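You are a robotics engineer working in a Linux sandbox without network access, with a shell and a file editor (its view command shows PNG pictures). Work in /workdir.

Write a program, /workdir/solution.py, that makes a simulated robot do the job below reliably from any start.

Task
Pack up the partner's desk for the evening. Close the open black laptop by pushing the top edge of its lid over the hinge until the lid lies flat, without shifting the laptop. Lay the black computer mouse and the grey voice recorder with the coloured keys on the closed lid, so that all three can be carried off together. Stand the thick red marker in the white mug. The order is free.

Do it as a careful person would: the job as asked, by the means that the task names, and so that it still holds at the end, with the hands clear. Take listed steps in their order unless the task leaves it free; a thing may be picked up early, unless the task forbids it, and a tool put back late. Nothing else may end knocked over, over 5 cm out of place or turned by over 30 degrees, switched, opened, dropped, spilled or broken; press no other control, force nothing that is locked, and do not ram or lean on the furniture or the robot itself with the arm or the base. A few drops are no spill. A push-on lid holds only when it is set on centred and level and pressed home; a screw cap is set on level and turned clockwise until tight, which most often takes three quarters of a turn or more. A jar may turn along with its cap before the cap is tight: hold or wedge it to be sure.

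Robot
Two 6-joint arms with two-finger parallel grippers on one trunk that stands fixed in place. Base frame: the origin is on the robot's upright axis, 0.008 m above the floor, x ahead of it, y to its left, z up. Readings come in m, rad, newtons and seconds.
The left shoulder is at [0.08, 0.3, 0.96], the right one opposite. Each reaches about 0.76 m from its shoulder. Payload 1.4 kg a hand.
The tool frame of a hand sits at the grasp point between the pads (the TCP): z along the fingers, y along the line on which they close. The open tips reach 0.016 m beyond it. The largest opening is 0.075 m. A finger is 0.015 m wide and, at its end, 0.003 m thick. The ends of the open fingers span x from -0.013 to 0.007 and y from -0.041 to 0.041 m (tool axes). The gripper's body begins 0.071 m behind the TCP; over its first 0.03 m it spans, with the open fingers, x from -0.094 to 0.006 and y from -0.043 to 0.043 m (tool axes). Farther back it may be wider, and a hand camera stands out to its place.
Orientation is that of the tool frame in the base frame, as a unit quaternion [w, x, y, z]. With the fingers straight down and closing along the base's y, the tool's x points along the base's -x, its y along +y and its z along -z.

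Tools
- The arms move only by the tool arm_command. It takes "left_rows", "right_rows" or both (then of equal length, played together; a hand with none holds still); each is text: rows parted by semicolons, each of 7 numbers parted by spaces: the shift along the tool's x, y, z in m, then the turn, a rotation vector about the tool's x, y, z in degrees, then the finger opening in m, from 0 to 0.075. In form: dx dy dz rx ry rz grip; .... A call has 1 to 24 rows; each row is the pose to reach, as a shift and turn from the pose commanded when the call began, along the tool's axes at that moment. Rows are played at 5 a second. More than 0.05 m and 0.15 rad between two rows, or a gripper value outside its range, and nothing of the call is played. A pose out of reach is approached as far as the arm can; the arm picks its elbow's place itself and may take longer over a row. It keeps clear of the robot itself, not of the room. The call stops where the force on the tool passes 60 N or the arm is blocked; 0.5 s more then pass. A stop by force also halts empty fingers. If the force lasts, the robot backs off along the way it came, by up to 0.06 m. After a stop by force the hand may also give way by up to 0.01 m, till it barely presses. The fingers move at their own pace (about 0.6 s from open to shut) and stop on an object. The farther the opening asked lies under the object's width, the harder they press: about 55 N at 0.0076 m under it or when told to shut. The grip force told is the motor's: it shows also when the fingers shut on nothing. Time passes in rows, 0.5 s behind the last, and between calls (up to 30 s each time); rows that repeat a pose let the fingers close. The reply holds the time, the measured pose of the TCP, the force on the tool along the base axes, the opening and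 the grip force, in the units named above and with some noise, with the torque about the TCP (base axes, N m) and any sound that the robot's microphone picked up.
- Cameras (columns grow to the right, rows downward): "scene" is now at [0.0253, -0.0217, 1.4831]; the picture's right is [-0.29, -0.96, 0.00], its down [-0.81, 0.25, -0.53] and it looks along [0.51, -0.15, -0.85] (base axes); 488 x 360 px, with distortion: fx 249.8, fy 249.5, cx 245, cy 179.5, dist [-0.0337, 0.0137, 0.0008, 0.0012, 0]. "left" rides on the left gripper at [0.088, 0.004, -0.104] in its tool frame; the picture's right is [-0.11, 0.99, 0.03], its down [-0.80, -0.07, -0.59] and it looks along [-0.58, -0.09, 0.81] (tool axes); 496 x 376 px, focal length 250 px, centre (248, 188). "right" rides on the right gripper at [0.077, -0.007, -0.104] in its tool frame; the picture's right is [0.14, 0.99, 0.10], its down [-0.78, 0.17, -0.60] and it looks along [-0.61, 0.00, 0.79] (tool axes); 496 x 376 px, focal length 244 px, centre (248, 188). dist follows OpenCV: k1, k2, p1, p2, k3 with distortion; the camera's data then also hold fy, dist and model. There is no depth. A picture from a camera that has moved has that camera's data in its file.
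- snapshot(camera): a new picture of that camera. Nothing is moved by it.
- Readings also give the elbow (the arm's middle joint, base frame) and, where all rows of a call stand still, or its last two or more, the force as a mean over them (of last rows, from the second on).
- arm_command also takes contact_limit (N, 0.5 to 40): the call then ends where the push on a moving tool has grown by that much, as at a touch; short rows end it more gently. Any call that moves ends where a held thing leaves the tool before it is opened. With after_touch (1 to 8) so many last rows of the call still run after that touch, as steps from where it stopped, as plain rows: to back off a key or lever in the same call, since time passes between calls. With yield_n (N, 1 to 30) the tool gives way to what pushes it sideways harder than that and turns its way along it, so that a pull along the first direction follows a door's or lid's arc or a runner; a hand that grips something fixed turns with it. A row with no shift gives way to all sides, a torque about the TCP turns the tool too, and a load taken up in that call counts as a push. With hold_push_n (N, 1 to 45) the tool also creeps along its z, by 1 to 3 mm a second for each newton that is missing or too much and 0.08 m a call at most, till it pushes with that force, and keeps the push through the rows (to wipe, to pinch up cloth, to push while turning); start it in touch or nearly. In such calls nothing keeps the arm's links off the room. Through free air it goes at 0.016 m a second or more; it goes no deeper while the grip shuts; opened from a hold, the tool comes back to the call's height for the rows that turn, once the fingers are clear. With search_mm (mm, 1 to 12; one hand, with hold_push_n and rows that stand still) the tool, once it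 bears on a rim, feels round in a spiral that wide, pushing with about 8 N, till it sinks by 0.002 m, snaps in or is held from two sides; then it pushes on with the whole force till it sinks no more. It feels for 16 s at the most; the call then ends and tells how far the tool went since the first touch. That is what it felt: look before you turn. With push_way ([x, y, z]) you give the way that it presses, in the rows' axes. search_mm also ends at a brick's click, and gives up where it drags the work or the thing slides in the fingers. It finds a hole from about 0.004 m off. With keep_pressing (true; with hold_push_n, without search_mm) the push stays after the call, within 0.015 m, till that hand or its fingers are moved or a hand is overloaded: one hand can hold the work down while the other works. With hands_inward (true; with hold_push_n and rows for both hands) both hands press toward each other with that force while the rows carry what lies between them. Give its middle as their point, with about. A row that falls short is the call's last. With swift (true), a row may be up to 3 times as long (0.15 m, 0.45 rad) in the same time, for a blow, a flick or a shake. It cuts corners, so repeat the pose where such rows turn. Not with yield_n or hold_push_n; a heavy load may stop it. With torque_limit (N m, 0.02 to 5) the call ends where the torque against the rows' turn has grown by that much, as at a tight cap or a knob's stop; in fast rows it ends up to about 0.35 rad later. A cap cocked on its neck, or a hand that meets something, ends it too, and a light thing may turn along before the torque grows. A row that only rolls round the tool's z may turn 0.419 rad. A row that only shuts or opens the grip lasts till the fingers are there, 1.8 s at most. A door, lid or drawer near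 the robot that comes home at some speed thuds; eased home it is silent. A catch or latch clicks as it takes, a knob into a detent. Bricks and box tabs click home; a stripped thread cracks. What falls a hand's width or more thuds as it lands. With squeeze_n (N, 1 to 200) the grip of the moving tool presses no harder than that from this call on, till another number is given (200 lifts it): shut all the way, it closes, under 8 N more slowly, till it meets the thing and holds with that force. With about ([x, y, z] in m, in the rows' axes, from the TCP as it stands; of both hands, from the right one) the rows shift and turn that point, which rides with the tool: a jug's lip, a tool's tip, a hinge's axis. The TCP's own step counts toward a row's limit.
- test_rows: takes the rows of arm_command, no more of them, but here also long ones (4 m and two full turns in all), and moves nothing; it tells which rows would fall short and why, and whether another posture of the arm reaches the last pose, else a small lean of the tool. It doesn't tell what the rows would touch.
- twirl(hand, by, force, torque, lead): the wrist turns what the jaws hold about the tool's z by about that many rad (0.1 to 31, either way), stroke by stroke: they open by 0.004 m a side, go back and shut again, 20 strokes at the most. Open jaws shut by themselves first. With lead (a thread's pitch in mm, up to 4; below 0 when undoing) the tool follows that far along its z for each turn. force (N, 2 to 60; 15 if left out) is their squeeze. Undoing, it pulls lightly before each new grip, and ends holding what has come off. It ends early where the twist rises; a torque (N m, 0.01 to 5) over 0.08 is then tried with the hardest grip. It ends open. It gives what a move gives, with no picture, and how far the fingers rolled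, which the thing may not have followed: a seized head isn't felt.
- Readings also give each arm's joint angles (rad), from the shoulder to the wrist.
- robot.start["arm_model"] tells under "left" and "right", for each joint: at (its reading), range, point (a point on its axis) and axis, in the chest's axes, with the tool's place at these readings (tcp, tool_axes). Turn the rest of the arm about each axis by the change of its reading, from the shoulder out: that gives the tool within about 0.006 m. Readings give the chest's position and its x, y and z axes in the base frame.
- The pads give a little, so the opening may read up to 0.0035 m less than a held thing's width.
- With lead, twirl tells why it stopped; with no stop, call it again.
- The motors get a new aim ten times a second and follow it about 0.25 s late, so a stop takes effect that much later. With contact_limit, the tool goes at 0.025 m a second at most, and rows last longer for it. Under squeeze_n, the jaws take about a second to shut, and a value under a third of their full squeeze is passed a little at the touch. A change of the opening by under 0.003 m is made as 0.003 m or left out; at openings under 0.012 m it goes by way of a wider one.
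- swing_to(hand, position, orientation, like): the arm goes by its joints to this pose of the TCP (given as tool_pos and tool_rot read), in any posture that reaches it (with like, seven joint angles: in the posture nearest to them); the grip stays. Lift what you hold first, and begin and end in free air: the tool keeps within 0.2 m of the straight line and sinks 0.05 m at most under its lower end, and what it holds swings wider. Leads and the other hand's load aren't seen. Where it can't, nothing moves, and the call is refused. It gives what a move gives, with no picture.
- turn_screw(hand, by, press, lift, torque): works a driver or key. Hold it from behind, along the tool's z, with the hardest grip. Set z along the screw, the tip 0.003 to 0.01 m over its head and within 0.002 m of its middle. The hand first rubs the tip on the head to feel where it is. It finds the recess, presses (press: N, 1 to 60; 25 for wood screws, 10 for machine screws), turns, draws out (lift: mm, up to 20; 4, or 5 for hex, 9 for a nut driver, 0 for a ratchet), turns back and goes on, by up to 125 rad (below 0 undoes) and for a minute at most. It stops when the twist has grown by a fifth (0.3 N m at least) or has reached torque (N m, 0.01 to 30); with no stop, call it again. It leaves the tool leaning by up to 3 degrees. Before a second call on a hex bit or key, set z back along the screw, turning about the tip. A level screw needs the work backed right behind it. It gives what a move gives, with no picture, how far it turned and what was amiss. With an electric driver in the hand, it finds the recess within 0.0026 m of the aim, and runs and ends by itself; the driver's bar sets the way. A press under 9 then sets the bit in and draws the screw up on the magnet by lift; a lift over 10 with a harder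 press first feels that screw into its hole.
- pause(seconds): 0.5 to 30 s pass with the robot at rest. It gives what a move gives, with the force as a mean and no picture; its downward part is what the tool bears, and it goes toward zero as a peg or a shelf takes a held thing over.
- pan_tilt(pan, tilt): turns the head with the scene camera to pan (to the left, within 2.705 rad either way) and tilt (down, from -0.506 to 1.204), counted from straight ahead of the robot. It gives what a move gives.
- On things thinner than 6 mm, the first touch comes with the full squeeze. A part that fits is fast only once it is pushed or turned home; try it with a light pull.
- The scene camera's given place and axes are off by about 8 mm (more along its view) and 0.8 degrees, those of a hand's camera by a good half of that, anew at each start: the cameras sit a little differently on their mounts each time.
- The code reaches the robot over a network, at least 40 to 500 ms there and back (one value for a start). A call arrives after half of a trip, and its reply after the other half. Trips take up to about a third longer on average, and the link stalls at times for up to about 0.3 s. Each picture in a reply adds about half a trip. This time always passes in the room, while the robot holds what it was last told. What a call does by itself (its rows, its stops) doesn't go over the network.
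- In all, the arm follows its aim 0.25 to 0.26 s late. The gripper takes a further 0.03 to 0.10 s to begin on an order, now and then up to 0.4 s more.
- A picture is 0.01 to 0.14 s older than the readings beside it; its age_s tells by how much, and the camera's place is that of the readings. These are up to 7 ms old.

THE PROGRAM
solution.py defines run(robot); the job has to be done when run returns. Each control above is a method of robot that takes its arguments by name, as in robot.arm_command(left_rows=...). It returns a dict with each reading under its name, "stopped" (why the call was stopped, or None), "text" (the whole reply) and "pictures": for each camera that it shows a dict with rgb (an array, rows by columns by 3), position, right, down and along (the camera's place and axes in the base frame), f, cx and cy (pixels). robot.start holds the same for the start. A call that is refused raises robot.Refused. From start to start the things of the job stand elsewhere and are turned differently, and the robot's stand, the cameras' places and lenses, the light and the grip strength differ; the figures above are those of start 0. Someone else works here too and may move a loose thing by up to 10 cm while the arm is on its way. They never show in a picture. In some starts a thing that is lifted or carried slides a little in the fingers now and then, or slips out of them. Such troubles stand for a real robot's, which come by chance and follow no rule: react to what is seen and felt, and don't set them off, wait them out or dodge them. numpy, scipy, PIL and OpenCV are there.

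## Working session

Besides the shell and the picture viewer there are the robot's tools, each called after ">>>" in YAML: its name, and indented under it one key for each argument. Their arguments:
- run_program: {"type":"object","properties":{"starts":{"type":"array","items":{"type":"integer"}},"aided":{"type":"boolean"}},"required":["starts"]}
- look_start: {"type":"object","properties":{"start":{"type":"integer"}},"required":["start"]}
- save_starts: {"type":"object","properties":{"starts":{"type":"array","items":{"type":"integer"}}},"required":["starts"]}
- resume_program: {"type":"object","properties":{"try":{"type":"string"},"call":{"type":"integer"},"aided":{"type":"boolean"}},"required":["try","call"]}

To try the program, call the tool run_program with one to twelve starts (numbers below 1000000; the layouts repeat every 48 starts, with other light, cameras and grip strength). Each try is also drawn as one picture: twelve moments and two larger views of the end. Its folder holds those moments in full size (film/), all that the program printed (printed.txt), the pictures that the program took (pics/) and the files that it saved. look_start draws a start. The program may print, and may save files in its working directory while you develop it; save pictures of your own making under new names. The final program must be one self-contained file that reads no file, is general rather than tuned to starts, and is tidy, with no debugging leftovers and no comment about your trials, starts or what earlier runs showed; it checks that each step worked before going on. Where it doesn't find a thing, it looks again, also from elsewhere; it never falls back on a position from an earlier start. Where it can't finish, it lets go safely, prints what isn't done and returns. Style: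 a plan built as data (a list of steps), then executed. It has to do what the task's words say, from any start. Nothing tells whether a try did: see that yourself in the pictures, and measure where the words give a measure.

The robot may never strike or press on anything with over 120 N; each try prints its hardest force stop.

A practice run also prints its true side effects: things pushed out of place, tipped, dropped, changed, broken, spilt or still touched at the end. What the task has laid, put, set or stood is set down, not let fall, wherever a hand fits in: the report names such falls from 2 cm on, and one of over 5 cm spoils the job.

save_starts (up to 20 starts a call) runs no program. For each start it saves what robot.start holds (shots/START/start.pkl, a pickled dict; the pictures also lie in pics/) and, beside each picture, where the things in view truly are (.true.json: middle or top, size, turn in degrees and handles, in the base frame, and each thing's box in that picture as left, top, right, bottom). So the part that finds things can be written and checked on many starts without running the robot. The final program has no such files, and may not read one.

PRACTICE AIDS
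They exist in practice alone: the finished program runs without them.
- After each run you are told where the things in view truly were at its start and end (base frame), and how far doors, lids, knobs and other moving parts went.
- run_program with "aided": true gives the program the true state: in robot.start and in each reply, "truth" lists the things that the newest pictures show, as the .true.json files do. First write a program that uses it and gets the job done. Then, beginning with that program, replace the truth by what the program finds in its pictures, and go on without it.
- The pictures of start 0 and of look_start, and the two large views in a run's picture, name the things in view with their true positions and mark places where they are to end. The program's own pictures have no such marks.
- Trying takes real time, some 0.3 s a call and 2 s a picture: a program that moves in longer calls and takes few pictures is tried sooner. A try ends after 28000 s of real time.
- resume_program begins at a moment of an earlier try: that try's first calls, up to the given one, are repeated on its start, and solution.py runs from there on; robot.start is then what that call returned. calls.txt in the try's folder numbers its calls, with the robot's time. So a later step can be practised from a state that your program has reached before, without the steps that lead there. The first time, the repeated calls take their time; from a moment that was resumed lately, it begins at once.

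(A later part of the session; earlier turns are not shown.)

```bash
cd /workdir/dev; cat parts/50_planning.py
```

```text
# ---------------------------------------------------------------- planning

OPENINGS = {"mouse": OPEN, "recorder": OPEN, "marker": 0.05}
TIP_GAP = 0.003
RELAY_COST = 2.5
OVER_MUG = (SIZES["mug"][2] + 0.025) * UP


@dataclass
class Grasp:
    """The tool's pose in the axes of a thing, which are counted from one of its ends; and where the thing is to go.

    The thing is lifted unless the grasp drags it, and is between the fingers unless they press on its top.
    """

    arm: Arm
    end: int
    pos: np.ndarray
    rot: np.ndarray
    foot: np.ndarray = None
    yaw: float = None
    drags: bool = False
    on_top: bool = False

    def tool(self, foot, axes):
        return foot + axes @ self.pos, axes @ self.rot

    def on(self, thing):
        return self.tool(thing.foot, frame(thing.yaw + self.end * np.pi))

    def load(self, thing):
        """Points of the held thing in the tool's axes."""
        return (thing.underside() - self.pos) @ self.rot


def hover_height(thing):
    return thing.size[2] + 0.02


def holds(thing, tilts, leans, shifts):
    """Ways to take a thing across its width: tool positions and axes in the thing's frame, and their costs."""
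    tilt, lean, shift = grid(np.radians(tilts), np.radians(leans), shifts).T
    rot = Rotation.from_euler("YX", np.column_stack([-tilt, lean])).as_matrix() @ FINGERS_DOWN
    tips = carry(finger_points(thing.size[1], FINGER[:2]), np.zeros((len(rot), 3)), rot)
    pos = rot[..., 2] * (TIP_GAP - tips[..., 2].min(axis=1) - thing.size[2] / 2)[:, None] / rot[:, 2:, 2]
    pos += np.outer(shift, [1.0, 0.0, 0.0]) + thing.size * UP / 2
    spare = OPENINGS[thing.name] - thing.size[1] - 2 * np.abs(lean) * thing.size[2]
    return pos, rot, (tilt / 0.9) ** 2 + (lean / 0.14) ** 2 + np.where((spare < 0) & (lean != 0), np.inf, 0.0)


def pose_cost(arm, pos, rot, opening, solids, floor, lift):
    """The cost of tool poses that are come down to from lift above; infinite where that cannot be done."""
    angles, cost = arm.strain(pos, rot)
    cost = np.maximum(cost, arm.strain(pos + lift * UP, rot)[1])
    able = np.isfinite(cost)
    points, radii = arm.spheres(angles[able], opening)
    above = (points[..., 2] - radii)[:, len(finger_points(opening, FINGER[:2])):].min(axis=1) - floor
    cost[able] += 4 * shortfall(clearance(points, radii, solids), 0.002, 0.025) + 2 * shortfall(above, 0.006, 0.02)
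    return cost


def hold_costs(arm, thing, ways, feet, yaws, solids):
    """The cost of each way to hold the thing (last axis) where it lies at each of the feet and yaws."""
    pos, rot, _ = ways
    axes = frame(yaws)
    return pose_cost(arm, carry(pos, feet, axes), axes[:, None] @ rot, OPENINGS[thing.name], solids,
                     feet[:, 2].max(initial=0.0), hover_height(thing))


def pick_costs(world, arm, thing, ways):
    """The cost of each way to take the thing where it lies, from either end."""
    yaws = thing.yaw + np.array([0.0, np.pi])
    return hold_costs(arm, thing, ways, np.array([thing.foot] * 2), yaws, world.obstacles(thing)) + ways[2]


def berths(world, thing, spots, turns, on_lid):
    """Feet and yaws at which the thing would lie free, with their costs; the second half is the first, reversed."""
    index, yaws = grid(range(len(spots)), world.laptop.yaw + np.arange(turns) * np.pi / turns).T
    feet = spots[index.astype(int)]
    outline = carry(thing.underside(), feet, frame(yaws))
    solids = world.solids(thing.name, *(["laptop"] if on_lid else []))
    cost = 2 * shortfall(clearance(outline + 0.01 * UP, 0.0, solids), 0.015, 0.045)
    if on_lid:
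        cost += 4 * shortfall(world.laptop.margin(outline).min(axis=1), 0.012, 0.05)
    free = np.isfinite(cost)
    return np.tile(feet[free], (2, 1)), np.concatenate([yaws[free], yaws[free] + np.pi]), np.tile(cost[free], 2)


def lid_spots(world):
    local = grid(np.linspace(-0.075, 0.075, 7), np.linspace(-0.125, 0.125, 11), [Laptop.SHUT_HEIGHT])
    return carry(local, world.laptop.foot, frame(world.laptop.yaw))


def lid_costs(world, arms, thing, ways):
    """Berths on the lid, and the cost of laying the thing there: by arm, berth and way to hold it."""
    feet, yaws, cost = berths(world, thing, lid_spots(world), 12, True)
    solids = world.solids(thing.name, "laptop")
    return feet, yaws, np.array([hold_costs(arm, thing, ways, feet, yaws, solids) + cost[:, None] for arm in arms])


def crowding(world, arms, thing, feet, yaws, follower):
    """For each berth of the thing, the cost of the best berth that it leaves to the thing that follows."""
    ways = holds(follower, [0, 20, 40], [0], [0.0])
    other_feet, other_yaws, costs = lid_costs(world, arms, follower, ways)
    costs = (costs + ways[2]).min(axis=(0, 2)).reshape(2, -1).min(axis=0)
    span = replace(follower, size=follower.size + [0.0, 0.02, 0.0]).underside()
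    outlines = carry(span, other_feet, frame(other_yaws))[:len(costs)] + 0.01 * UP
    gaps = [clearance(outlines, 0.0, replace(thing, foot=foot, yaw=yaw).solids()) for foot, yaw in zip(feet, yaws)]
    return np.minimum((costs + 2 * shortfall(np.array(gaps), 0.02, 0.045)).min(axis=1), 10.0)


def plan_transfer(world, arms, thing):
    """The grasp for the next move of a thing toward the lid, where it leaves room for the one to follow; or None.

    Where no single grasp serves at both ends, the thing is first laid down on a bare patch of the desk.
    """
    follower = next((other for name, other in world.things.items()
                     if name in {"mouse", "recorder"} - {thing.name} and not world.is_raised(other)), None)
    ways = holds(thing, np.arange(-30, 50, 7.5), [-12, -6, 0, 6, 12], [0.0])
    picks = np.array([pick_costs(world, arm, thing, ways) for arm in arms])
    useful = picks.min(axis=(0, 1)) < picks.min() + 2 * RELAY_COST
    if not useful.any():
        return None
    ways, picks = tuple(part[useful] for part in ways), picks[..., useful]
    feet, yaws, costs = lid_costs(world, arms, thing, ways)
    if follower and len(feet):
        costs += crowding(world, arms, thing, feet, yaws, follower)[:, None]
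    if (costs + picks.min(axis=1)[:, None]).min(initial=np.inf) > picks.min() + RELAY_COST:
        later = holds(thing, [0, 20, 40], [0], [0.0])
        lid_feet, lid_yaws, ends = lid_costs(world, arms, thing, later)
        if follower and len(lid_feet):
            ends += crowding(world, arms, thing, lid_feet, lid_yaws, follower)[:, None]
        ends = ends.min(axis=1, initial=np.inf) + later[2]
        stops, stop_yaws, stop_cost = berths(world, thing, world.bare, 6, False)
        solids = world.solids(thing.name)
        onward = np.array([hold_costs(arm, thing, later, stops, stop_yaws, solids) for arm in arms]) + ends[:, None]
        stop_cost += np.tile(onward.min(axis=(0, 2)).reshape(2, -1).min(axis=0), 2)
        stop_cost += RELAY_COST + np.linalg.norm(stops - thing.foot, axis=1)
        best = np.argsort(stop_cost)[:200]
        stops, stop_yaws, stop_cost = stops[best], stop_yaws[best], stop_cost[best]
        relays = np.array([hold_costs(arm, thing, ways, stops, stop_yaws, solids) for arm in arms])
        feet, yaws = np.concatenate([feet, stops]), np.concatenate([yaws, stop_yaws])
        costs = np.concatenate([costs, relays + stop_cost[:, None]], axis=1)
    costs = costs + picks.min(axis=1)[:, None]
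    if not np.isfinite(costs).any():
        return None
    hand, berth, way = np.unravel_index(costs.argmin(), costs.shape)
    end = picks[hand, :, way].argmin()
    DEBUG('transfer cost', costs.min(), 'pick', picks[hand, end, way], 'best pick', picks.min())
    return Grasp(arms[hand], end, ways[0][way], ways[1][way], feet[berth], yaws[berth])


def top_touches(arm, thing, shift):
    """Tool poses with the shut fingertips on a thing, just past its crest or clear of its keys; and their costs."""
    axes = frame(thing.yaw)
    share = [0.22, 0.0, 1.0] if thing.name == "recorder" else UP - [0.14, 0.08, 0.0] * unit(shift @ axes)
    spot = thing.foot + axes @ (thing.size * share)
    pitch, side, roll = grid(np.radians(np.arange(10, 91, 2.5)), [-0.4, 0.0, 0.4], np.linspace(-1.6, 1.6, 9)).T
    rot = aimed(arm, spot, pitch, side, roll)
    return spot - rot @ TIP, rot, 6 * ~tips_grip(UP, rot, 1) - pitch + side ** 2 + 0.05 * roll ** 2


def end_nips(thing):
    """Tool poses in which a flat hand has one end of a thing between its fingers, askew if need be; and their costs."""
    yaw, twist, tilt, short = grid(thing.yaw + np.array([0.0, np.pi]), np.radians(np.arange(-40, 41, 5)),
                                   np.radians(np.arange(30, 61, 2.5)), [0.0, 0.01, 0.02]).T
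    rot = Rotation.from_euler("ZY", np.column_stack([yaw + twist, -tilt])).as_matrix() @ FINGERS_DOWN
    spots = thing.foot + thing.size * UP / 2 - short[:, None] * heading(yaw)
    return spots - rot @ TIP, rot, (twist / 0.3) ** 2 + (short / 0.02) ** 2


def plan_drag(world, arms, thing, on_top):
    """How a hand draws a thing along to where it is better grasped, by its top or else by its end; or None."""
    far, way = grid([0.03, 0.05, 0.07, 0.1, 0.13, 0.16], np.radians(np.arange(0, 360, 15))).T
    shifts, solids, axes = far[:, None] * heading(way), world.obstacles(thing), frame(thing.yaw)
    feet = thing.foot + shifts
    gaps = clearance(thing.outline() + np.linspace(0, shifts, 9)[..., None, :], 0.0, solids)
    ways = holds(thing, [-15, 0, 15, 30, 42], [-6, 0, 6], [0.0])
    later = np.min([hold_costs(arm, thing, ways, feet, np.full(len(feet), thing.yaw + end), solids) + ways[2]
                    for arm in arms for end in (0.0, np.pi)], axis=(0, 2))
    reach = np.min([np.linalg.norm(feet - arm.kin.base, axis=1) for arm in arms], axis=0)
    costs = np.minimum(later, 8.0) + 8 * far + 16 * np.maximum(reach - 0.55, 0)
    costs += 4 * shortfall(gaps[1:].min(axis=0), min(gaps[0, 0], 0.004) - 0.001, 0.025)
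    if not world.is_raised(thing):
        costs += 20 * (np.linalg.norm(feet[:, None] - world.bare, axis=-1).min(axis=1, initial=1.0) > 0.03)
    for shift in shifts[np.argsort(costs)[:min(np.isfinite(costs).sum(), 20)]]:
        options = []
        for arm in arms:
            pos, rot, cost = top_touches(arm, thing, shift) if on_top else end_nips(thing)
            cost += np.max([pose_cost(arm, pos + share * shift, rot, 0.0 if on_top else OPEN, solids, thing.foot[2], 0.03)
                            for share in (0.0, 0.5, 1.0)], axis=0)
            options.append((cost.min(), arm, pos[cost.argmin()], rot[cost.argmin()]))
        cost, arm, pos, rot = min(options, key=lambda option: option[0])
        if np.isfinite(cost):
            DEBUG('drag cost', cost, costs.min(), 'pitch', round(np.arcsin(-rot[2, 2]) / DEG), 'shift', np.round(shift[:2] * 1000), 'twist', round(np.arcsin((axes.T @ rot)[0, 1]) / DEG), on_top)
            return Grasp(arm, 0, (pos - thing.foot) @ axes, axes.T @ rot, thing.foot + shift, drags=True, on_top=on_top)
    return None


def vantage(world, grasp, thing, lift):
    """The way up from a grasp, slanting back along the fingers if there is room, so that the camera sees the thing."""
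    pos, rot = grasp.on(thing)
    back = -rot[:, 2] * (1 - UP) / max(-rot[2, 2], 0.6)
    spots = pos + lift * (UP + np.outer([1.0, 0.5, 0.0], back))
    costs = pose_cost(grasp.arm, spots, np.array([rot] * 3), OPEN, world.obstacles(thing), thing.foot[2], 0.0)
    return spots[np.argmin(np.minimum(costs + [0.0, 1.0, 3.0], [30.0, 29.0, 28.0]))] - pos


def in_sight(points, radii, head, spots):
    """How far spheres stay from hiding the spots from the head, measured on the spots' level."""
    stretch = (spots[..., None, 2] - head[2]) / (points[..., 2] - head[2])
    aside = np.linalg.norm(head + (points - head) * stretch[..., None] - spots[..., None, :], axis=-1)
    return (aside - radii * stretch).min(axis=-1)


def plan_touch(world, arm, head):
    """A pose with the shut fingertips on bare desk near the laptop, in plain view of the head's camera; or None."""
    spots = world.bare[clearance(world.bare[:, None], 0.0, world.solids()) > 0.07]
    index, pitch, roll = grid(range(len(spots)), np.radians([66, 78, 90]), [-1.6, -0.8, 0.0, 0.8, 1.6]).reshape(-1, 3).T
    spots = spots[index.astype(int)]
    rot = aimed(arm, spots, pitch, 0.0, roll)
    costs = pose_cost(arm, spots - rot @ TIP, rot, 0.0, [], world.desk, 0.06)
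    spots, rot, costs = (part[costs < 1] for part in (spots, rot, costs))
    points, radii = arm.spheres(arm.kin.solve(spots - rot @ TIP, rot)[0], 0.0)
    costs += 3 * shortfall(clearance(points, radii, world.solids()), 0.05, 0.09)
    fingers = len(finger_points(0.0))
    costs += 4 * shortfall(in_sight(points[:, fingers:], radii[fingers:], head, spots), 0.025, 0.075)
    costs += 3 * np.linalg.norm(spots - world.laptop.foot, axis=1)
    if not np.isfinite(costs).any():
        return None
    best = costs.argmin()
    DEBUG('touch cost', arm.side, costs[best], spots[best][:2], 'pitch', round(np.arcsin(-rot[best][2, 2]) / DEG))
    return spots[best] - rot[best] @ TIP, rot[best]


def plan_lookout(world, arm, target):
    """A raised posture from which the hand's camera sees the target beyond its fingertips."""
    yaw = np.arctan2(*(target - arm.kin.base)[1::-1])
    postures = grid(yaw + np.linspace(-0.6, 0.6, 7), np.linspace(-1.9, -0.7, 7), np.linspace(0.7, 2.1, 8),
                    [1.0, 1.35], [-0.4, 0.0, 0.4], [-1.4, 0.0, 1.4])
    pos, rot = arm.kin.pose(postures)
    rays = ((target - pos)[:, None] @ rot)[:, 0] - arm.lens
    points, radii = arm.spheres(postures, 0.0)
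    gaps = np.minimum(clearance(points, radii, world.solids()), pos[:, 2] - world.desk - 0.1)
    costs = arm.strain(pos, rot)[1] + shortfall(gaps, 0.05, 0.1) + np.abs(np.linalg.norm(rays, axis=1) - 0.42)
    return postures[np.argmin(costs + np.linalg.norm(unit(rays) - unit([-0.5, 0.0, 1.0]), axis=1))]


def standing_poses(mug, marker):
    """Frames of a marker that stands in the mug with its front end up, and their costs."""
    yaw, lean = grid(np.radians(np.arange(0, 360, 10)), np.radians([0, 8, 16])).T
    axes = frame(yaw) @ Rotation.from_euler("Y", lean[:, None] - np.pi / 2).as_matrix()
    middle = mug.foot + UP * (0.008 + 0.045 * np.cos(lean))[:, None] + axes[..., 0] * (marker.size[0] / 2 - 0.045)
    return middle - axes[..., 2] * marker.size[2] / 2, axes, ((lean - 0.14) / 0.25) ** 2


def standing_costs(world, arm, marker, pos, rot):
    """The cost of each standing pose (first axis) with each way to hold the marker."""
    feet, axes, cost = standing_poses(world.things["mug"], marker)
    return cost[:, None] + pose_cost(arm, carry(pos, feet, axes), axes[:, None] @ rot, 0.035,
                                     world.solids("marker"), world.desk, world.things["mug"].size[2] + 0.02)


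def plan_marker_grasp(world, arms, marker):
    """A grasp near one end of the lying marker with which it can then be stood in the mug, or None."""
    pos, rot, cost = holds(marker, np.arange(-30, 50, 7.5), [-12, -6, 0, 6, 12], [-0.042, 0.042])
    ends = frame(np.pi * (pos[:, 0] < 0))
    ways = (ends @ pos[..., None])[..., 0], ends @ rot, cost
    picks = np.array([pick_costs(world, arm, marker, ways) for arm in arms])
    costs = picks + np.array([standing_costs(world, arm, marker, *ways[:2]).min(axis=0) for arm in arms])[:, None]
    if not np.isfinite(costs).any():
        return None
    hand, end, way = np.unravel_index(costs.argmin(), costs.shape)
    DEBUG('marker cost', costs.min(), 'pick', picks[hand, end, way])
    return Grasp(arms[hand], end, ways[0][way], ways[1][way])


def standoff(world, arm, pos, rot, head, radius):
    """The least shift of a hand from a pose over the mug that lets the head see that far round the mug's middle."""
    far, way, rise = grid(np.linspace(0.0, 0.25, 11), np.radians(np.arange(0, 360, 30)), [0.0, 0.03]).T
    shifts = far[:, None] * heading(way) + np.outer(rise, UP)
    points, radii = arm.spheres(arm.within_reach(pos + shifts, rot), 0.02)
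    sight = in_sight(points, radii, head, world.things["mug"].foot + SIZES["mug"][2] * UP)
    costs = far + rise + 5 * np.maximum(radius - sight, 0) + (clearance(points, radii, world.solids("marker")) < 0.01)
    return shifts[costs.argmin()]


def route(world, arm, goal, load=np.empty((0, 3)), ignore=()):
    """Postures that take the hand and the points of its load to the goal, rising or drawing in as little as may be."""
    solids = world.solids(*ignore) + arm.other.solids()
    postures = np.array([arm.aim, goal])
    ends, rots = arm.kin.pose(postures)
    reaches = np.linalg.norm((ends - arm.kin.base)[:, :2], axis=1)
    best, best_excess = None, -0.02
    for rise, tuck in sorted(grid([0.0, 0.015, 0.03, 0.05, 0.08, 0.11, 0.15, 0.19, 0.24, 0.3, 0.36], [0.0, 0.1, 0.2]), key=sum):
        detours = (np.outer(np.maximum(ends[:, 2].min() + rise - ends[:, 2], 0), UP)
                   - np.maximum(reaches - max(reaches.max() - tuck, 0.3), 0)[:, None] * heading(postures[:, 0]))
        up, down = (arm.within_reach(np.linspace(pos, pos + detour, 2 + int(np.linalg.norm(detour) / 0.03)), rot)
                    for pos, rot, detour in zip(ends, rots, detours))
        pos, rot = arm.kin.pose(np.linspace(up[-1], down[-1], 3 + int(np.abs(up[-1] - down[-1]).max() / 0.07)))
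        pos[:, 2] = np.linspace(pos[0, 2], pos[-1, 2], len(pos))
        path = np.vstack([up[:-1], arm.within_reach(pos, rot), down[-2::-1]])
        pos, rot = arm.kin.pose(path)
        points, radii = arm.spheres(path, arm.width)
        points = np.concatenate([points, carry(load, pos, rot)], axis=1) - DROOP * UP
        radii = np.r_[radii, np.full(len(load), -0.008)]
        gap = np.minimum(clearance(points, radii, solids), (points[..., 2] - radii).min(axis=1) - world.desk)
        way = np.r_[0.0, np.cumsum(np.linalg.norm(np.diff(pos, axis=0), axis=1))]
        wanted = np.minimum(0.035, np.minimum(gap[0] + 0.15 * way, gap[-1] + 0.15 * (way[-1] - way)) - 0.008)
        excess = (gap - wanted).min()
        if excess >= 0:
            return path
        if excess > best_excess + 0.002 and gap.min() >= min(0.005, gap[0], gap[-1]) - 0.002:
            best, best_excess = path, excess
    if best is None:
        raise Setback(f"no clear way for the {arm.side} arm")
    return best


def way_out(world, arm):
    """The level shift of the hand after which it can rise most freely."""
    pos, rot = arm.kin.pose(arm.aim)
    far, way = grid([0.0, 0.03, 0.06, 0.1, 0.15], np.radians(np.arange(0, 360, 15))).T
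    shifts = far[:, None] * heading(way)
    level = pos + np.linspace(shifts / 4, shifts, 4)
    path = np.concatenate([level, np.linspace(level[-1], level[-1] + 0.18 * UP, 7)])
    gaps = np.minimum(clearance(*arm.spheres(arm.within_reach(path, rot), arm.width), world.solids()), 0.04)
    able = (far == 0) | (arm.kin.solve(level[-1], rot)[1] > 0)
    return shifts[np.where(able, gaps.min(axis=0) + gaps[4:].min(axis=0) - 0.1 * far, -1.0).argmax()]


def aimed(arm, target, pitch, side, roll):
    """Tool axes for the given wrist angles, with the arm turned so that the fingertips meet the target."""
    angles = np.stack(np.broadcast_arrays(0.0, 0.0, 0.0, pitch, side, roll), axis=-1)
    rot = arm.kin.pose(angles)[1]
    offset = target - arm.kin.base
    aside = (rot @ (TIP - arm.kin.wrist_in_tool))[..., 1] / np.hypot(offset[..., 0], offset[..., 1])
    return frame(np.arctan2(offset[..., 1], offset[..., 0]) - np.arcsin(np.clip(aside, -1, 1))) @ rot


def tips_grip(free, rot, caution):
    """Whether shut fingertips grip a surface: end on or on their side they do, on their smooth bevel they skid."""
    x, y, z = np.moveaxis(np.abs(free[..., None, :] @ rot)[..., 0, :], -1, 0)
    return (z > 0.83 + 0.04 * caution) | ((y > 0.78 + 0.04 * caution) & (x < 0.3))


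def cramp(arm, postures, forces):
    """A cost for pushes whose aim, which lies beyond the touch, comes so near the trunk that it is cut short."""
    aims = postures + (arm.kin.levers(postures)[0] @ forces[..., None])[..., 0] / STIFFNESS
    return 4 * shortfall(clearance(*arm.spheres(aims, 0.0), [TRUNK]), -0.1, 0.03)


def lid_contact(laptop, angle, edge, rot, caution):
    """Where the shut fingers bear on the lid at a point of its top edge.

    Fingers that reach over the edge bear on it with their side, the others with their tips just inside it.
    Gives the tool's position, the direction in which it comes free, and the angle between the fingers and the lid.
    """
    radial, along, back = laptop.lid_axes(angle).T
    edge = edge + back * laptop.LID / 2
    free = unit(np.cross(along, rot[..., 2]))
    onward = np.cross(free, along)
    slant = np.arctan2(dot(free, radial), dot(free, back))
    overlap = np.interp(slant, [0.0, 0.6], [0.034 - 0.007 * caution, 0.048 + 0.003 * caution])[:, None]
    sections = interp1d(FINGER[:, 0], FINGER, axis=0)(np.linspace(FINGER[0, 0], FINGER[4, 0], 12))
    points = carry(finger_points(0.0, sections), -rot @ TIP, rot)
    depths = np.where(dot(points, onward[:, None]) > -overlap, dot(points, free[:, None]), 1.0)
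    bearing = depths.min(axis=1)[:, None] * free - overlap * onward
    lowest_tip = dot(points[:, :4], back).min(axis=1)
    over = lowest_tip > dot(bearing, back)
    slant = over * np.maximum(slant + (depths[:, :4].min(axis=1) - depths.min(axis=1)) / overlap[:, 0], 0)
    with_side = edge - bearing - 0.012 * np.sin(slant)[:, None] ** 2 * free
    with_tip = edge - overlap * radial - lowest_tip[:, None] * back
    return np.where(over[:, None], with_side, with_tip) - rot @ TIP, np.where(over[:, None], free, back), slant


@dataclass
class BaseHold:
    """An arm's posture with its fingertips on the palm rest, and the lid's angle at which it must leave."""

    cost: float
    arm: Arm
    posture: np.ndarray
    until: float
    force: float
    lever: float
    grip: float


@dataclass
class LidPush:
    """An arm's postures above the lid's top edge, behind it and along its arc, with the push's lean to the hinge."""

    cost: float
    arm: Arm
    above: np.ndarray
    behind: np.ndarray
    arc: np.ndarray
    path: np.ndarray
    leans: np.ndarray
    hold: BaseHold


def hinge_capacity(laptop, angle, leans, most, held=0.0, lever=0.0, grip=0.0):
    """The stiffest hinge (N at the edge) that pushes of at most so much turn before the laptop slides or tips."""
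    weight, friction = 11.0, 0.33
    ahead, down = np.sin(angle - leans), np.cos(angle - leans)
    height, behind = laptop.HINGE[2] + laptop.LENGTH * np.sin(angle), laptop.LENGTH * (1 - np.cos(angle))
    sliding = (np.abs(ahead) - friction * down) / (friction * (weight + held) + grip * held)
    tipping = (ahead * height - down * behind) / (weight * 0.15 + held * lever)
    return np.maximum(np.cos(leans), 0) / (np.maximum(sliding, 0) ** 4 + np.maximum(tipping, 0) ** 4 + most ** -4.0) ** 0.25


def plan_base_hold(world, arm, place, caution):
    """How an arm holds the laptop down between its keys and its front, leaning away from the lid; or None."""
    laptop = world.laptop
    forward, pitch, side, roll = grid([0.055, 0.075], np.radians(np.arange(15, 91, 3)), np.linspace(-0.8, 0.8, 9),
                                      np.linspace(-1.6, 1.6, 9)).T
    spots = carry(np.outer(forward, [1, 0, 0]) + [0.0, place, laptop.BASE], laptop.foot, frame(laptop.yaw))
    rot = aimed(arm, spots, pitch, side, roll)
    costs = pose_cost(arm, spots - rot @ TIP, rot, 0.0, world.solids("laptop"), world.desk + laptop.BASE, 0.03)
    costs += 0.1 * side ** 2 + 0.03 * roll ** 2 + 15 * forward + 5 * abs(place)
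    spots, rot, forward, costs = (part[np.isfinite(costs)] for part in (spots, rot, forward, costs))
    if not len(costs):
        return None
    pos = spots - rot @ TIP
    postures = arm.within_reach(np.array([pos, pos + 0.015 * UP]), rot)
    grip = np.where(tips_grip(UP, rot, caution), 0.55, 0.0)
    ways = -UP - np.outer(grip, heading(laptop.yaw))
    force = 0.92 * arm.most_force(postures[0], ways[:, None])[:, 0]
    costs += cramp(arm, postures[0], 20 * ways)
    points, radii = arm.spheres(postures, 0.0)
    costs += (15 / force) ** 2
    overhead = Solid(laptop.foot + frame(laptop.yaw) @ [0.03, place, 0.35], np.eye(3), 0.15 * UP)
    costs += shortfall(clearance(points[0], radii, [overhead]), -0.05, 0.16) * 3
    until, free = np.full(len(pos), np.inf), np.ones(len(pos), bool)
    for angle in np.arange(laptop.angle - 12 * DEG, 36 * DEG, -4 * DEG):
        free &= clearance(points, radii, replace(laptop, angle=angle).solids()[1:]).min(axis=0) > 0.022
        until[free] = angle
    capacity = np.minimum(hinge_capacity(laptop, laptop.angle, 50 * DEG, 40.0, force, laptop.DEPTH / 2 - forward, grip),
                          hinge_capacity(laptop, np.minimum(until, 2.0), 24 * DEG, 40.0))
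    costs += 2 * until + 3 * (24 / (capacity + 6)) ** 3 - grip
    best = costs.argmin()
    if np.isfinite(costs[best]):
        return BaseHold(costs[best], arm, postures[0, best], until[best], force[best],
                        laptop.DEPTH / 2 - forward[best], grip[best])
    return None


def cheapest_path(states, costs):
    """Of the states at each stage, those that make the cheapest smooth path, and its cost."""
    total, trail = costs[0], []
    for before, after, cost in zip(states, states[1:], costs[1:]):
        steps = total[:, None] + 4 * ((before[:, None] - after) ** 2).sum(axis=-1)
        trail.append(steps.argmin(axis=0))
        total = steps.min(axis=0) + cost
    picks = [total.argmin()]
    for choices in trail[::-1]:
        picks.insert(0, choices[picks[0]])
    return picks, total.min() / len(costs)


def plan_lid_push(world, arm, place, hold, caution):
    """The best way to push the lid shut at a place along its top edge, or None."""
    laptop, stages = world.laptop, []
    wrists = grid(np.radians(np.arange(99, 2, -3.0)), np.linspace(-0.8, 0.8, 9), np.linspace(-1.6, 1.6, 9))
    fingers = len(finger_points(0.0, FINGER[:4]))
    end = hold.until if hold else 0.0
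    arc = np.linspace(laptop.angle, end, 2 + int((laptop.angle - end) / (7 * DEG)))
    for angle in arc:
        radial, along, back = laptop.lid_axes(angle).T
        edge = laptop.hinge + laptop.LENGTH * radial + place * along
        rot = aimed(arm, edge, *wrists.T)
        pos, free, slant = lid_contact(laptop, angle, edge, rot, caution)
        postures, cost = arm.strain(pos, rot)
        if not stages:
            cost = np.maximum(cost, arm.strain(pos + 0.035 * free, rot)[1])
        cost += 10 * shortfall(np.linalg.norm(np.cross(along, rot[..., 2]), axis=-1), 0.6, 0.9)
        able = np.isfinite(cost)
        if not able.any():
            return None
        postures, rot, free, slant = postures[able], rot[able], free[able], slant[able]
        cost = 0.2 * cost[able] + wrists[able] ** 2 @ [0.0, 0.05, 0.02]
        points, radii = arm.spheres(postures, 0.0)
        gap = np.minimum(clearance(points, radii, world.solids("laptop")),
                         clearance(points[:, fingers:], radii[fingers:], replace(laptop, angle=angle).solids()) + 0.02)
        held = (hold.force, hold.lever, hold.grip) if hold else ()
        if hold:
            others, other_radii = hold.arm.spheres(hold.posture, 0.0)
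            apart = np.linalg.norm(points[:, radii > 0.01, None] - others[other_radii > 0.01], axis=-1)
            gap = np.minimum(gap, apart.min(axis=(1, 2)) - 0.14 - 0.008 * caution)
        grip = np.where(slant > 0, 36 - 8 * caution, 24 * tips_grip(free, rot, caution)) * DEG
        leans = slant[:, None] + np.outer(grip, np.linspace(-1, 1, 7))
        ways = -np.cos(leans)[..., None] * back - np.sin(leans)[..., None] * radial
        capacity = hinge_capacity(laptop, angle, leans, arm.most_force(postures, ways), *held)
        cost += 3 * shortfall(gap, -0.02, 0.04) + (24 / (capacity.max(axis=1) + 6)) ** 3
        chosen = np.arange(len(leans)), capacity.argmax(axis=1)
        cost += cramp(arm, postures, 20 * ways[chosen]) + 0.15 * (grip < 10 * DEG)
        leans = np.maximum(leans[chosen], 0.0)
        best = np.argsort(cost)[:400]
        stages.append([part[best] for part in (wrists[able], cost, postures, free, leans)])
    states, costs, *parts = zip(*stages)
    picks, cost = cheapest_path(states, costs)
    if not np.isfinite(cost):
        return None
    path, frees, leans = (np.array([stage[pick] for stage, pick in zip(part, picks)]) for part in parts)
    pos, rot = arm.kin.pose(path[0])
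    behind = pos + 0.035 * frees[0]
    top = laptop.hinge[2] + laptop.LENGTH * np.sin(laptop.angle)
    above = behind + UP * max(top + 0.04 - (behind + rot @ TIP)[2], 0.01)
    fine = np.linspace(laptop.angle, end, 8 * len(arc) - 7)
    path = interp1d(arc, path, axis=0)(fine)
    leans = np.minimum(interp1d(arc, leans)(fine), interp1d(arc, ndimage.minimum_filter1d(leans, 3) + 10 * DEG)(fine))
    return LidPush(cost, arm, *arm.within_reach(np.array([above, behind]), rot), fine, path, leans, hold)


def plan_shutting(world, arms, caution=0):
    """The push that shuts the lid; where the other hand gets there, it holds the base in line with the push."""
    pushes = []
    for arm, other in (arms, arms[::-1]):
        for place in (-0.135, -0.08, 0.08, 0.135):
            hold = plan_base_hold(world, other, place, caution)
            pushes.append(hold and plan_lid_push(world, arm, place, hold, caution))
    pushes = list(filter(None, pushes)) or list(filter(None, (plan_lid_push(world, arm, place, None, caution)
                                                              for arm in arms for place in (-0.13, 0.0, 0.13))))
    if not pushes:
        raise Setback("the lid's top edge is out of reach")
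    return min(pushes, key=lambda push: push.cost + (0.1 * push.hold.cost if push.hold else 0.0))
```

View /workdir/runs/040_start63/film.png

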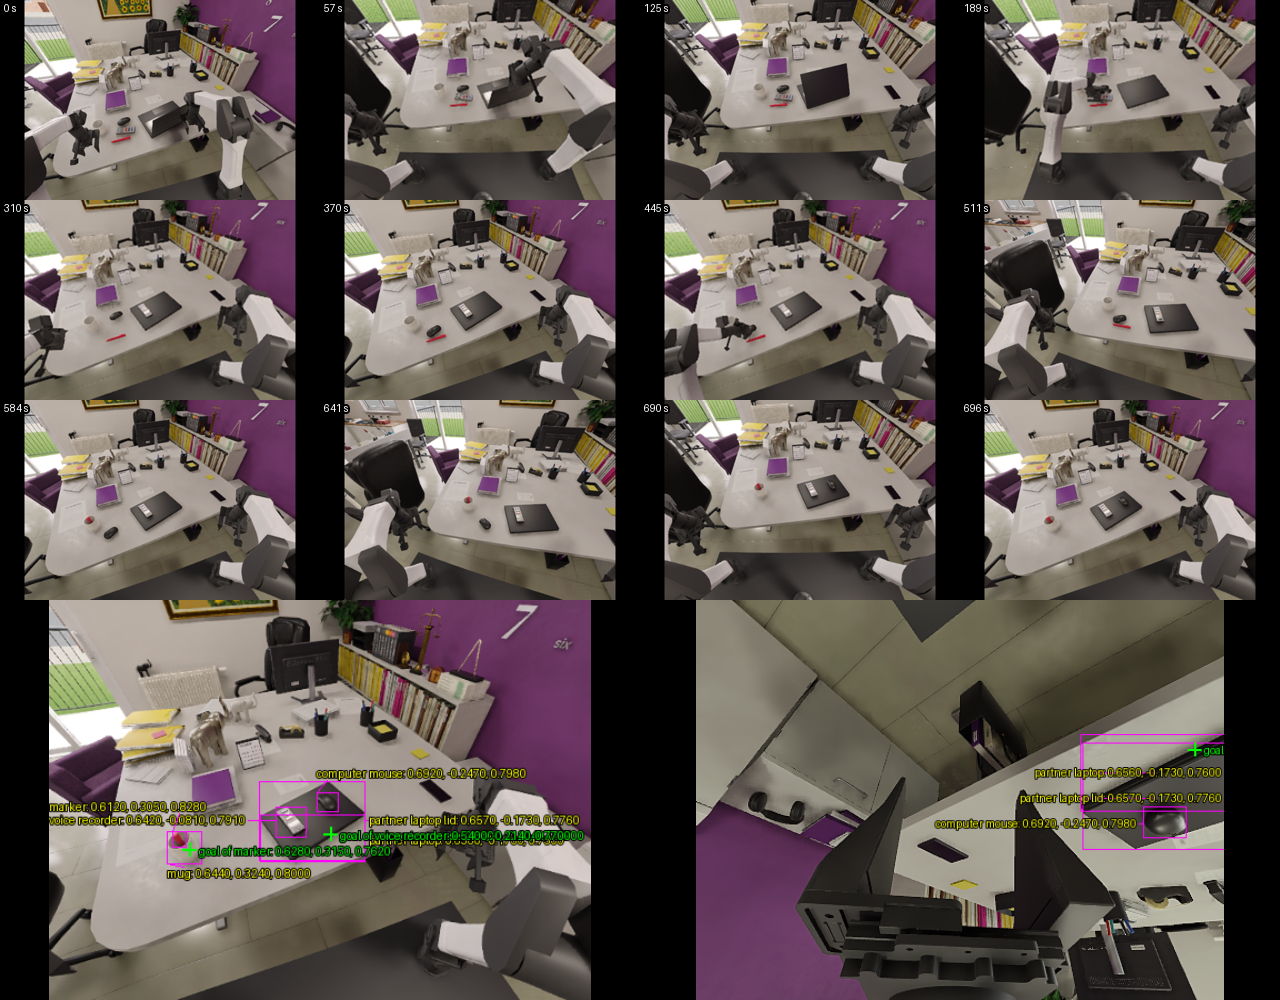

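```bash
cd /workdir/dev; cat parts/30_world.py; cat feas.py
```

```text
# ---------------------------------------------------------------- the things

# A first guess, until the desk has been felt.
USUAL_DESK_HEIGHT = 0.75
# Length, width and height of each kind of thing.
SIZES = {"mouse": (0.112, 0.063, 0.038), "recorder": (0.14, 0.056, 0.022),
         "marker": (0.138, 0.016, 0.016), "mug": (0.078, 0.078, 0.095)}
CUBE = grid([-1, 1], [-1, 1], [-1, 1])
CIRCLE = heading(np.arange(24) * np.pi / 12)
DOME = np.vstack([np.sign(CIRCLE) * np.abs(CIRCLE) ** 0.8 * width / 2 + level * UP
                  for level, width in ((0.0, 0.85), (0.25, 1.0), (0.55, 0.9), (0.8, 0.65), (1.0, 0.2))])
ROD = np.vstack([CIRCLE[::2, ::-1] * width / 2 + [along, 0.0, 0.5]
                 for along, width in ((-0.5, 0.6), (-0.42, 1.0), (0.42, 1.0), (0.5, 0.6))])
KEY = CUBE * [0.056, 0.28, 0.09] + 1.09 * UP
# The convex patches of colour by which each thing is known, in shares of its size.
PATCHES = {"mouse": {"dark": DOME}, "marker": {"red": ROD},
           "recorder": {"red": KEY - [0.03, 0.0, 0.0], "blue": KEY - [0.343, 0.0, 0.0]}}
# Patches that only help from close by.
CLOSE_PATCHES = {"recorder": {"dark": CUBE * [0.49, 0.48, 0.5] + UP / 2}}


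@dataclass
class Solid:
    """A box, widened sideways by a radius."""

    middle: np.ndarray
    rot: np.ndarray
    half: np.ndarray
    radius: float = 0.0

    def distance(self, points):
        x, y, z = np.moveaxis(np.abs((points - self.middle) @ self.rot) - self.half, -1, 0)
        side = np.hypot(np.maximum(x, 0), np.maximum(y, 0)) + np.minimum(np.maximum(x, y), 0) - self.radius
        return np.hypot(np.maximum(side, 0), np.maximum(z, 0)) + np.minimum(np.maximum(side, z), 0)

    def corners(self, margin=0.0):
        return carry(CUBE * (self.half + self.radius * (1 - UP) + margin), self.middle, self.rot)


TRUNK = Solid(np.array([0.0, 0.0, 0.69]), np.eye(3), np.array([0.165, 0.42, 0.2]))


def clearance(points, radii, solids):
    least = np.ones(points.shape[:-2])
    for solid in solids:
        least = np.minimum(least, (solid.distance(points) - radii).min(axis=-1))
    return least


@dataclass
class Thing:
    """A loose thing: the middle of its underside and the heading of its length (of a mug, its handle)."""

    name: str
    foot: np.ndarray
    yaw: float
    size: np.ndarray

    def solids(self):
        middle, rot = self.foot + UP * self.size[2] / 2, frame(self.yaw)
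        if self.name == "mug":
            return [Solid(middle, rot, self.size * UP / 2, self.size[0] / 2),
                    Solid(middle + rot @ [0.055, 0.0, 0.005], rot, np.array([0.015, 0.0, 0.035]), 0.008)]
        radius = self.size[1] * (0.4 if self.name == "mouse" else 0.1)
        return [Solid(middle, rot, self.size / 2 - [radius, radius, 0.0], radius)]

    def underside(self):
        """Points round the underside, in the thing's own axes."""
        return grid(np.linspace(-0.5, 0.5, 5), [-0.5, 0.5], [0.0]) * self.size

    def outline(self):
        return carry(DOME[24:48] * self.size, self.foot, frame(self.yaw))

    def patches(self, close):
        shapes = {**PATCHES[self.name], **(CLOSE_PATCHES.get(self.name, {}) if close else {})}
        return {colour: [carry(points * self.size, self.foot, frame(self.yaw))] for colour, points in shapes.items()}

    def varied(self, change):
        """The thing shifted, turned and grown."""
        return Thing(self.name, self.foot + change[:3], self.yaw + change[3], self.size * (1 + change[4]))


def upright_marker(mug):
    return Thing("marker", mug.foot, mug.yaw, np.array([0.08, 0.08, SIZES["marker"][0]]))


@dataclass
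class Laptop:
    """The middle of the laptop's underside, the heading from its hinge to its front, and its lid's angle."""

    foot: np.ndarray
    yaw: float
    angle: float

    DEPTH, WIDTH, BASE, LID, HINGE = 0.245, 0.36, 0.015, 0.008, (-0.12, 0.0, 0.02)
    LENGTH = DEPTH / 2 - HINGE[0]
    SHUT_HEIGHT = HINGE[2] + LID / 2

    @property
    def hinge(self):
        return self.foot + frame(self.yaw) @ self.HINGE

    @property
    def looks_shut(self):
        return self.angle < 10 * DEG

    def lid_axes(self, angle):
        """Columns: from the hinge to the top edge, along the hinge, and out of the lid's back."""
        return frame(self.yaw) @ turn([0.0, -angle, 0.0])

    def solids(self):
        axes = self.lid_axes(self.angle)
        base, lid = np.array([[self.DEPTH, self.WIDTH, self.BASE], [self.LENGTH, self.WIDTH, self.LID]]) / 2
        return [Solid(self.foot + base * UP, frame(self.yaw), base), Solid(self.hinge + lid[0] * axes[:, 0], axes, lid)]

    def patches(self, close):
        return {"dark": [solid.corners() for solid in self.solids()]}

    def varied(self, change):
        """The laptop shifted, turned and opened."""
        return Laptop(self.foot + change[:3], self.yaw + change[3], abs(self.angle + change[4]))

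    def margin(self, points):
        """How far points lie inside the laptop's outline, seen from above."""
        local = np.abs((points - self.foot) @ frame(self.yaw))
        return np.minimum(self.DEPTH / 2 - local[..., 0], self.WIDTH / 2 - local[..., 1])


@dataclass
class World:
    """What is known of the desk: its height, the things on it, which were missed last, and where it is bare."""

    desk: float = USUAL_DESK_HEIGHT
    laptop: Laptop = None
    things: dict = field(default_factory=dict)
    unseen: set = field(default_factory=lambda: {"laptop", *SIZES})
    bare: np.ndarray = None

    def solids(self, *without):
        known = {"laptop": self.laptop, **self.things}
        return [TRUNK] + [solid for name, thing in known.items() if thing and name not in without
                          for solid in thing.solids()]

    def obstacles(self, thing):
        """All solids but the thing and what it lies on."""
        return self.solids(thing.name, *["laptop"] * self.is_raised(thing))

    def is_raised(self, thing):
        return bool(thing.foot[2] > self.desk + Laptop.SHUT_HEIGHT / 2)
from common import *
import sol,time,sys
from sol import *
class Rb: pass
def setup(s):
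    d,T=load(s); r=Rb(); r.start=d
    arms=[Arm(r,'left'),Arm(r,'right')]; w=true_world(T); arms[0].other,arms[1].other=arms[::-1]
    g=grid(np.arange(0.3,0.8,0.024),np.arange(-0.3,0.4,0.024),[w.desk])
    w.bare=g[g[:,0]>min(w.things['recorder'].foot[0],w.things['marker'].foot[0])-0.02]
    return arms,w
def desc(g):
    z=g.rot[:,2]; return '%s t%.0f l%.0f'%(g.arm.side[0],np.degrees(np.arctan2(z[0],-z[2])),np.degrees(np.arcsin(z[1])))
if __name__=='__main__':
  out=[]
  sol.DEBUG=lambda *a: out.append(' '.join('%.1f'%x if np.ndim(x)==0 else str(x) for x in a[1:2]+a[(2 if a[0].startswith('drag') else 9):] if not isinstance(x,str)))
  for s in [int(a) for a in sys.argv[1:]] or starts():
    arms,w=setup(s); t=time.time(); out.clear()
    for a in arms:
        path=route(World(),a,a.rest); gaps=clearance(*a.spheres(path,OPEN),w.solids()[1:]); out.append('%d/%d'%(gaps[0]*1000,gaps.min()*1000))
    w.laptop.angle=0
    for n in ['recorder','mouse','marker']:
        for i in range(4):
            try: g=(plan_marker_grasp if n=='marker' else plan_transfer)(w,arms,w.things[n]) or plan_drag(w,arms,w.things[n],True)
            except Setback as e: out.append(str(e)); break
            if g.drags: w.things[n]=replace(w.things[n],foot=g.foot); out.append(n[:3]+' DRAG'); continue
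            if n=='marker': out.append('mar '+desc(g)); break
            w.things[n]=replace(w.things[n],foot=g.foot,yaw=g.yaw)
            out.append(n[:3]+' '+desc(g)+(' |' if g.foot[2]>w.desk+0.01 else ' RELAY'))
            if g.foot[2]>w.desk+0.01: break
    print(s,'%.0fs'%(time.time()-t),' '.join(out),flush=True)
```

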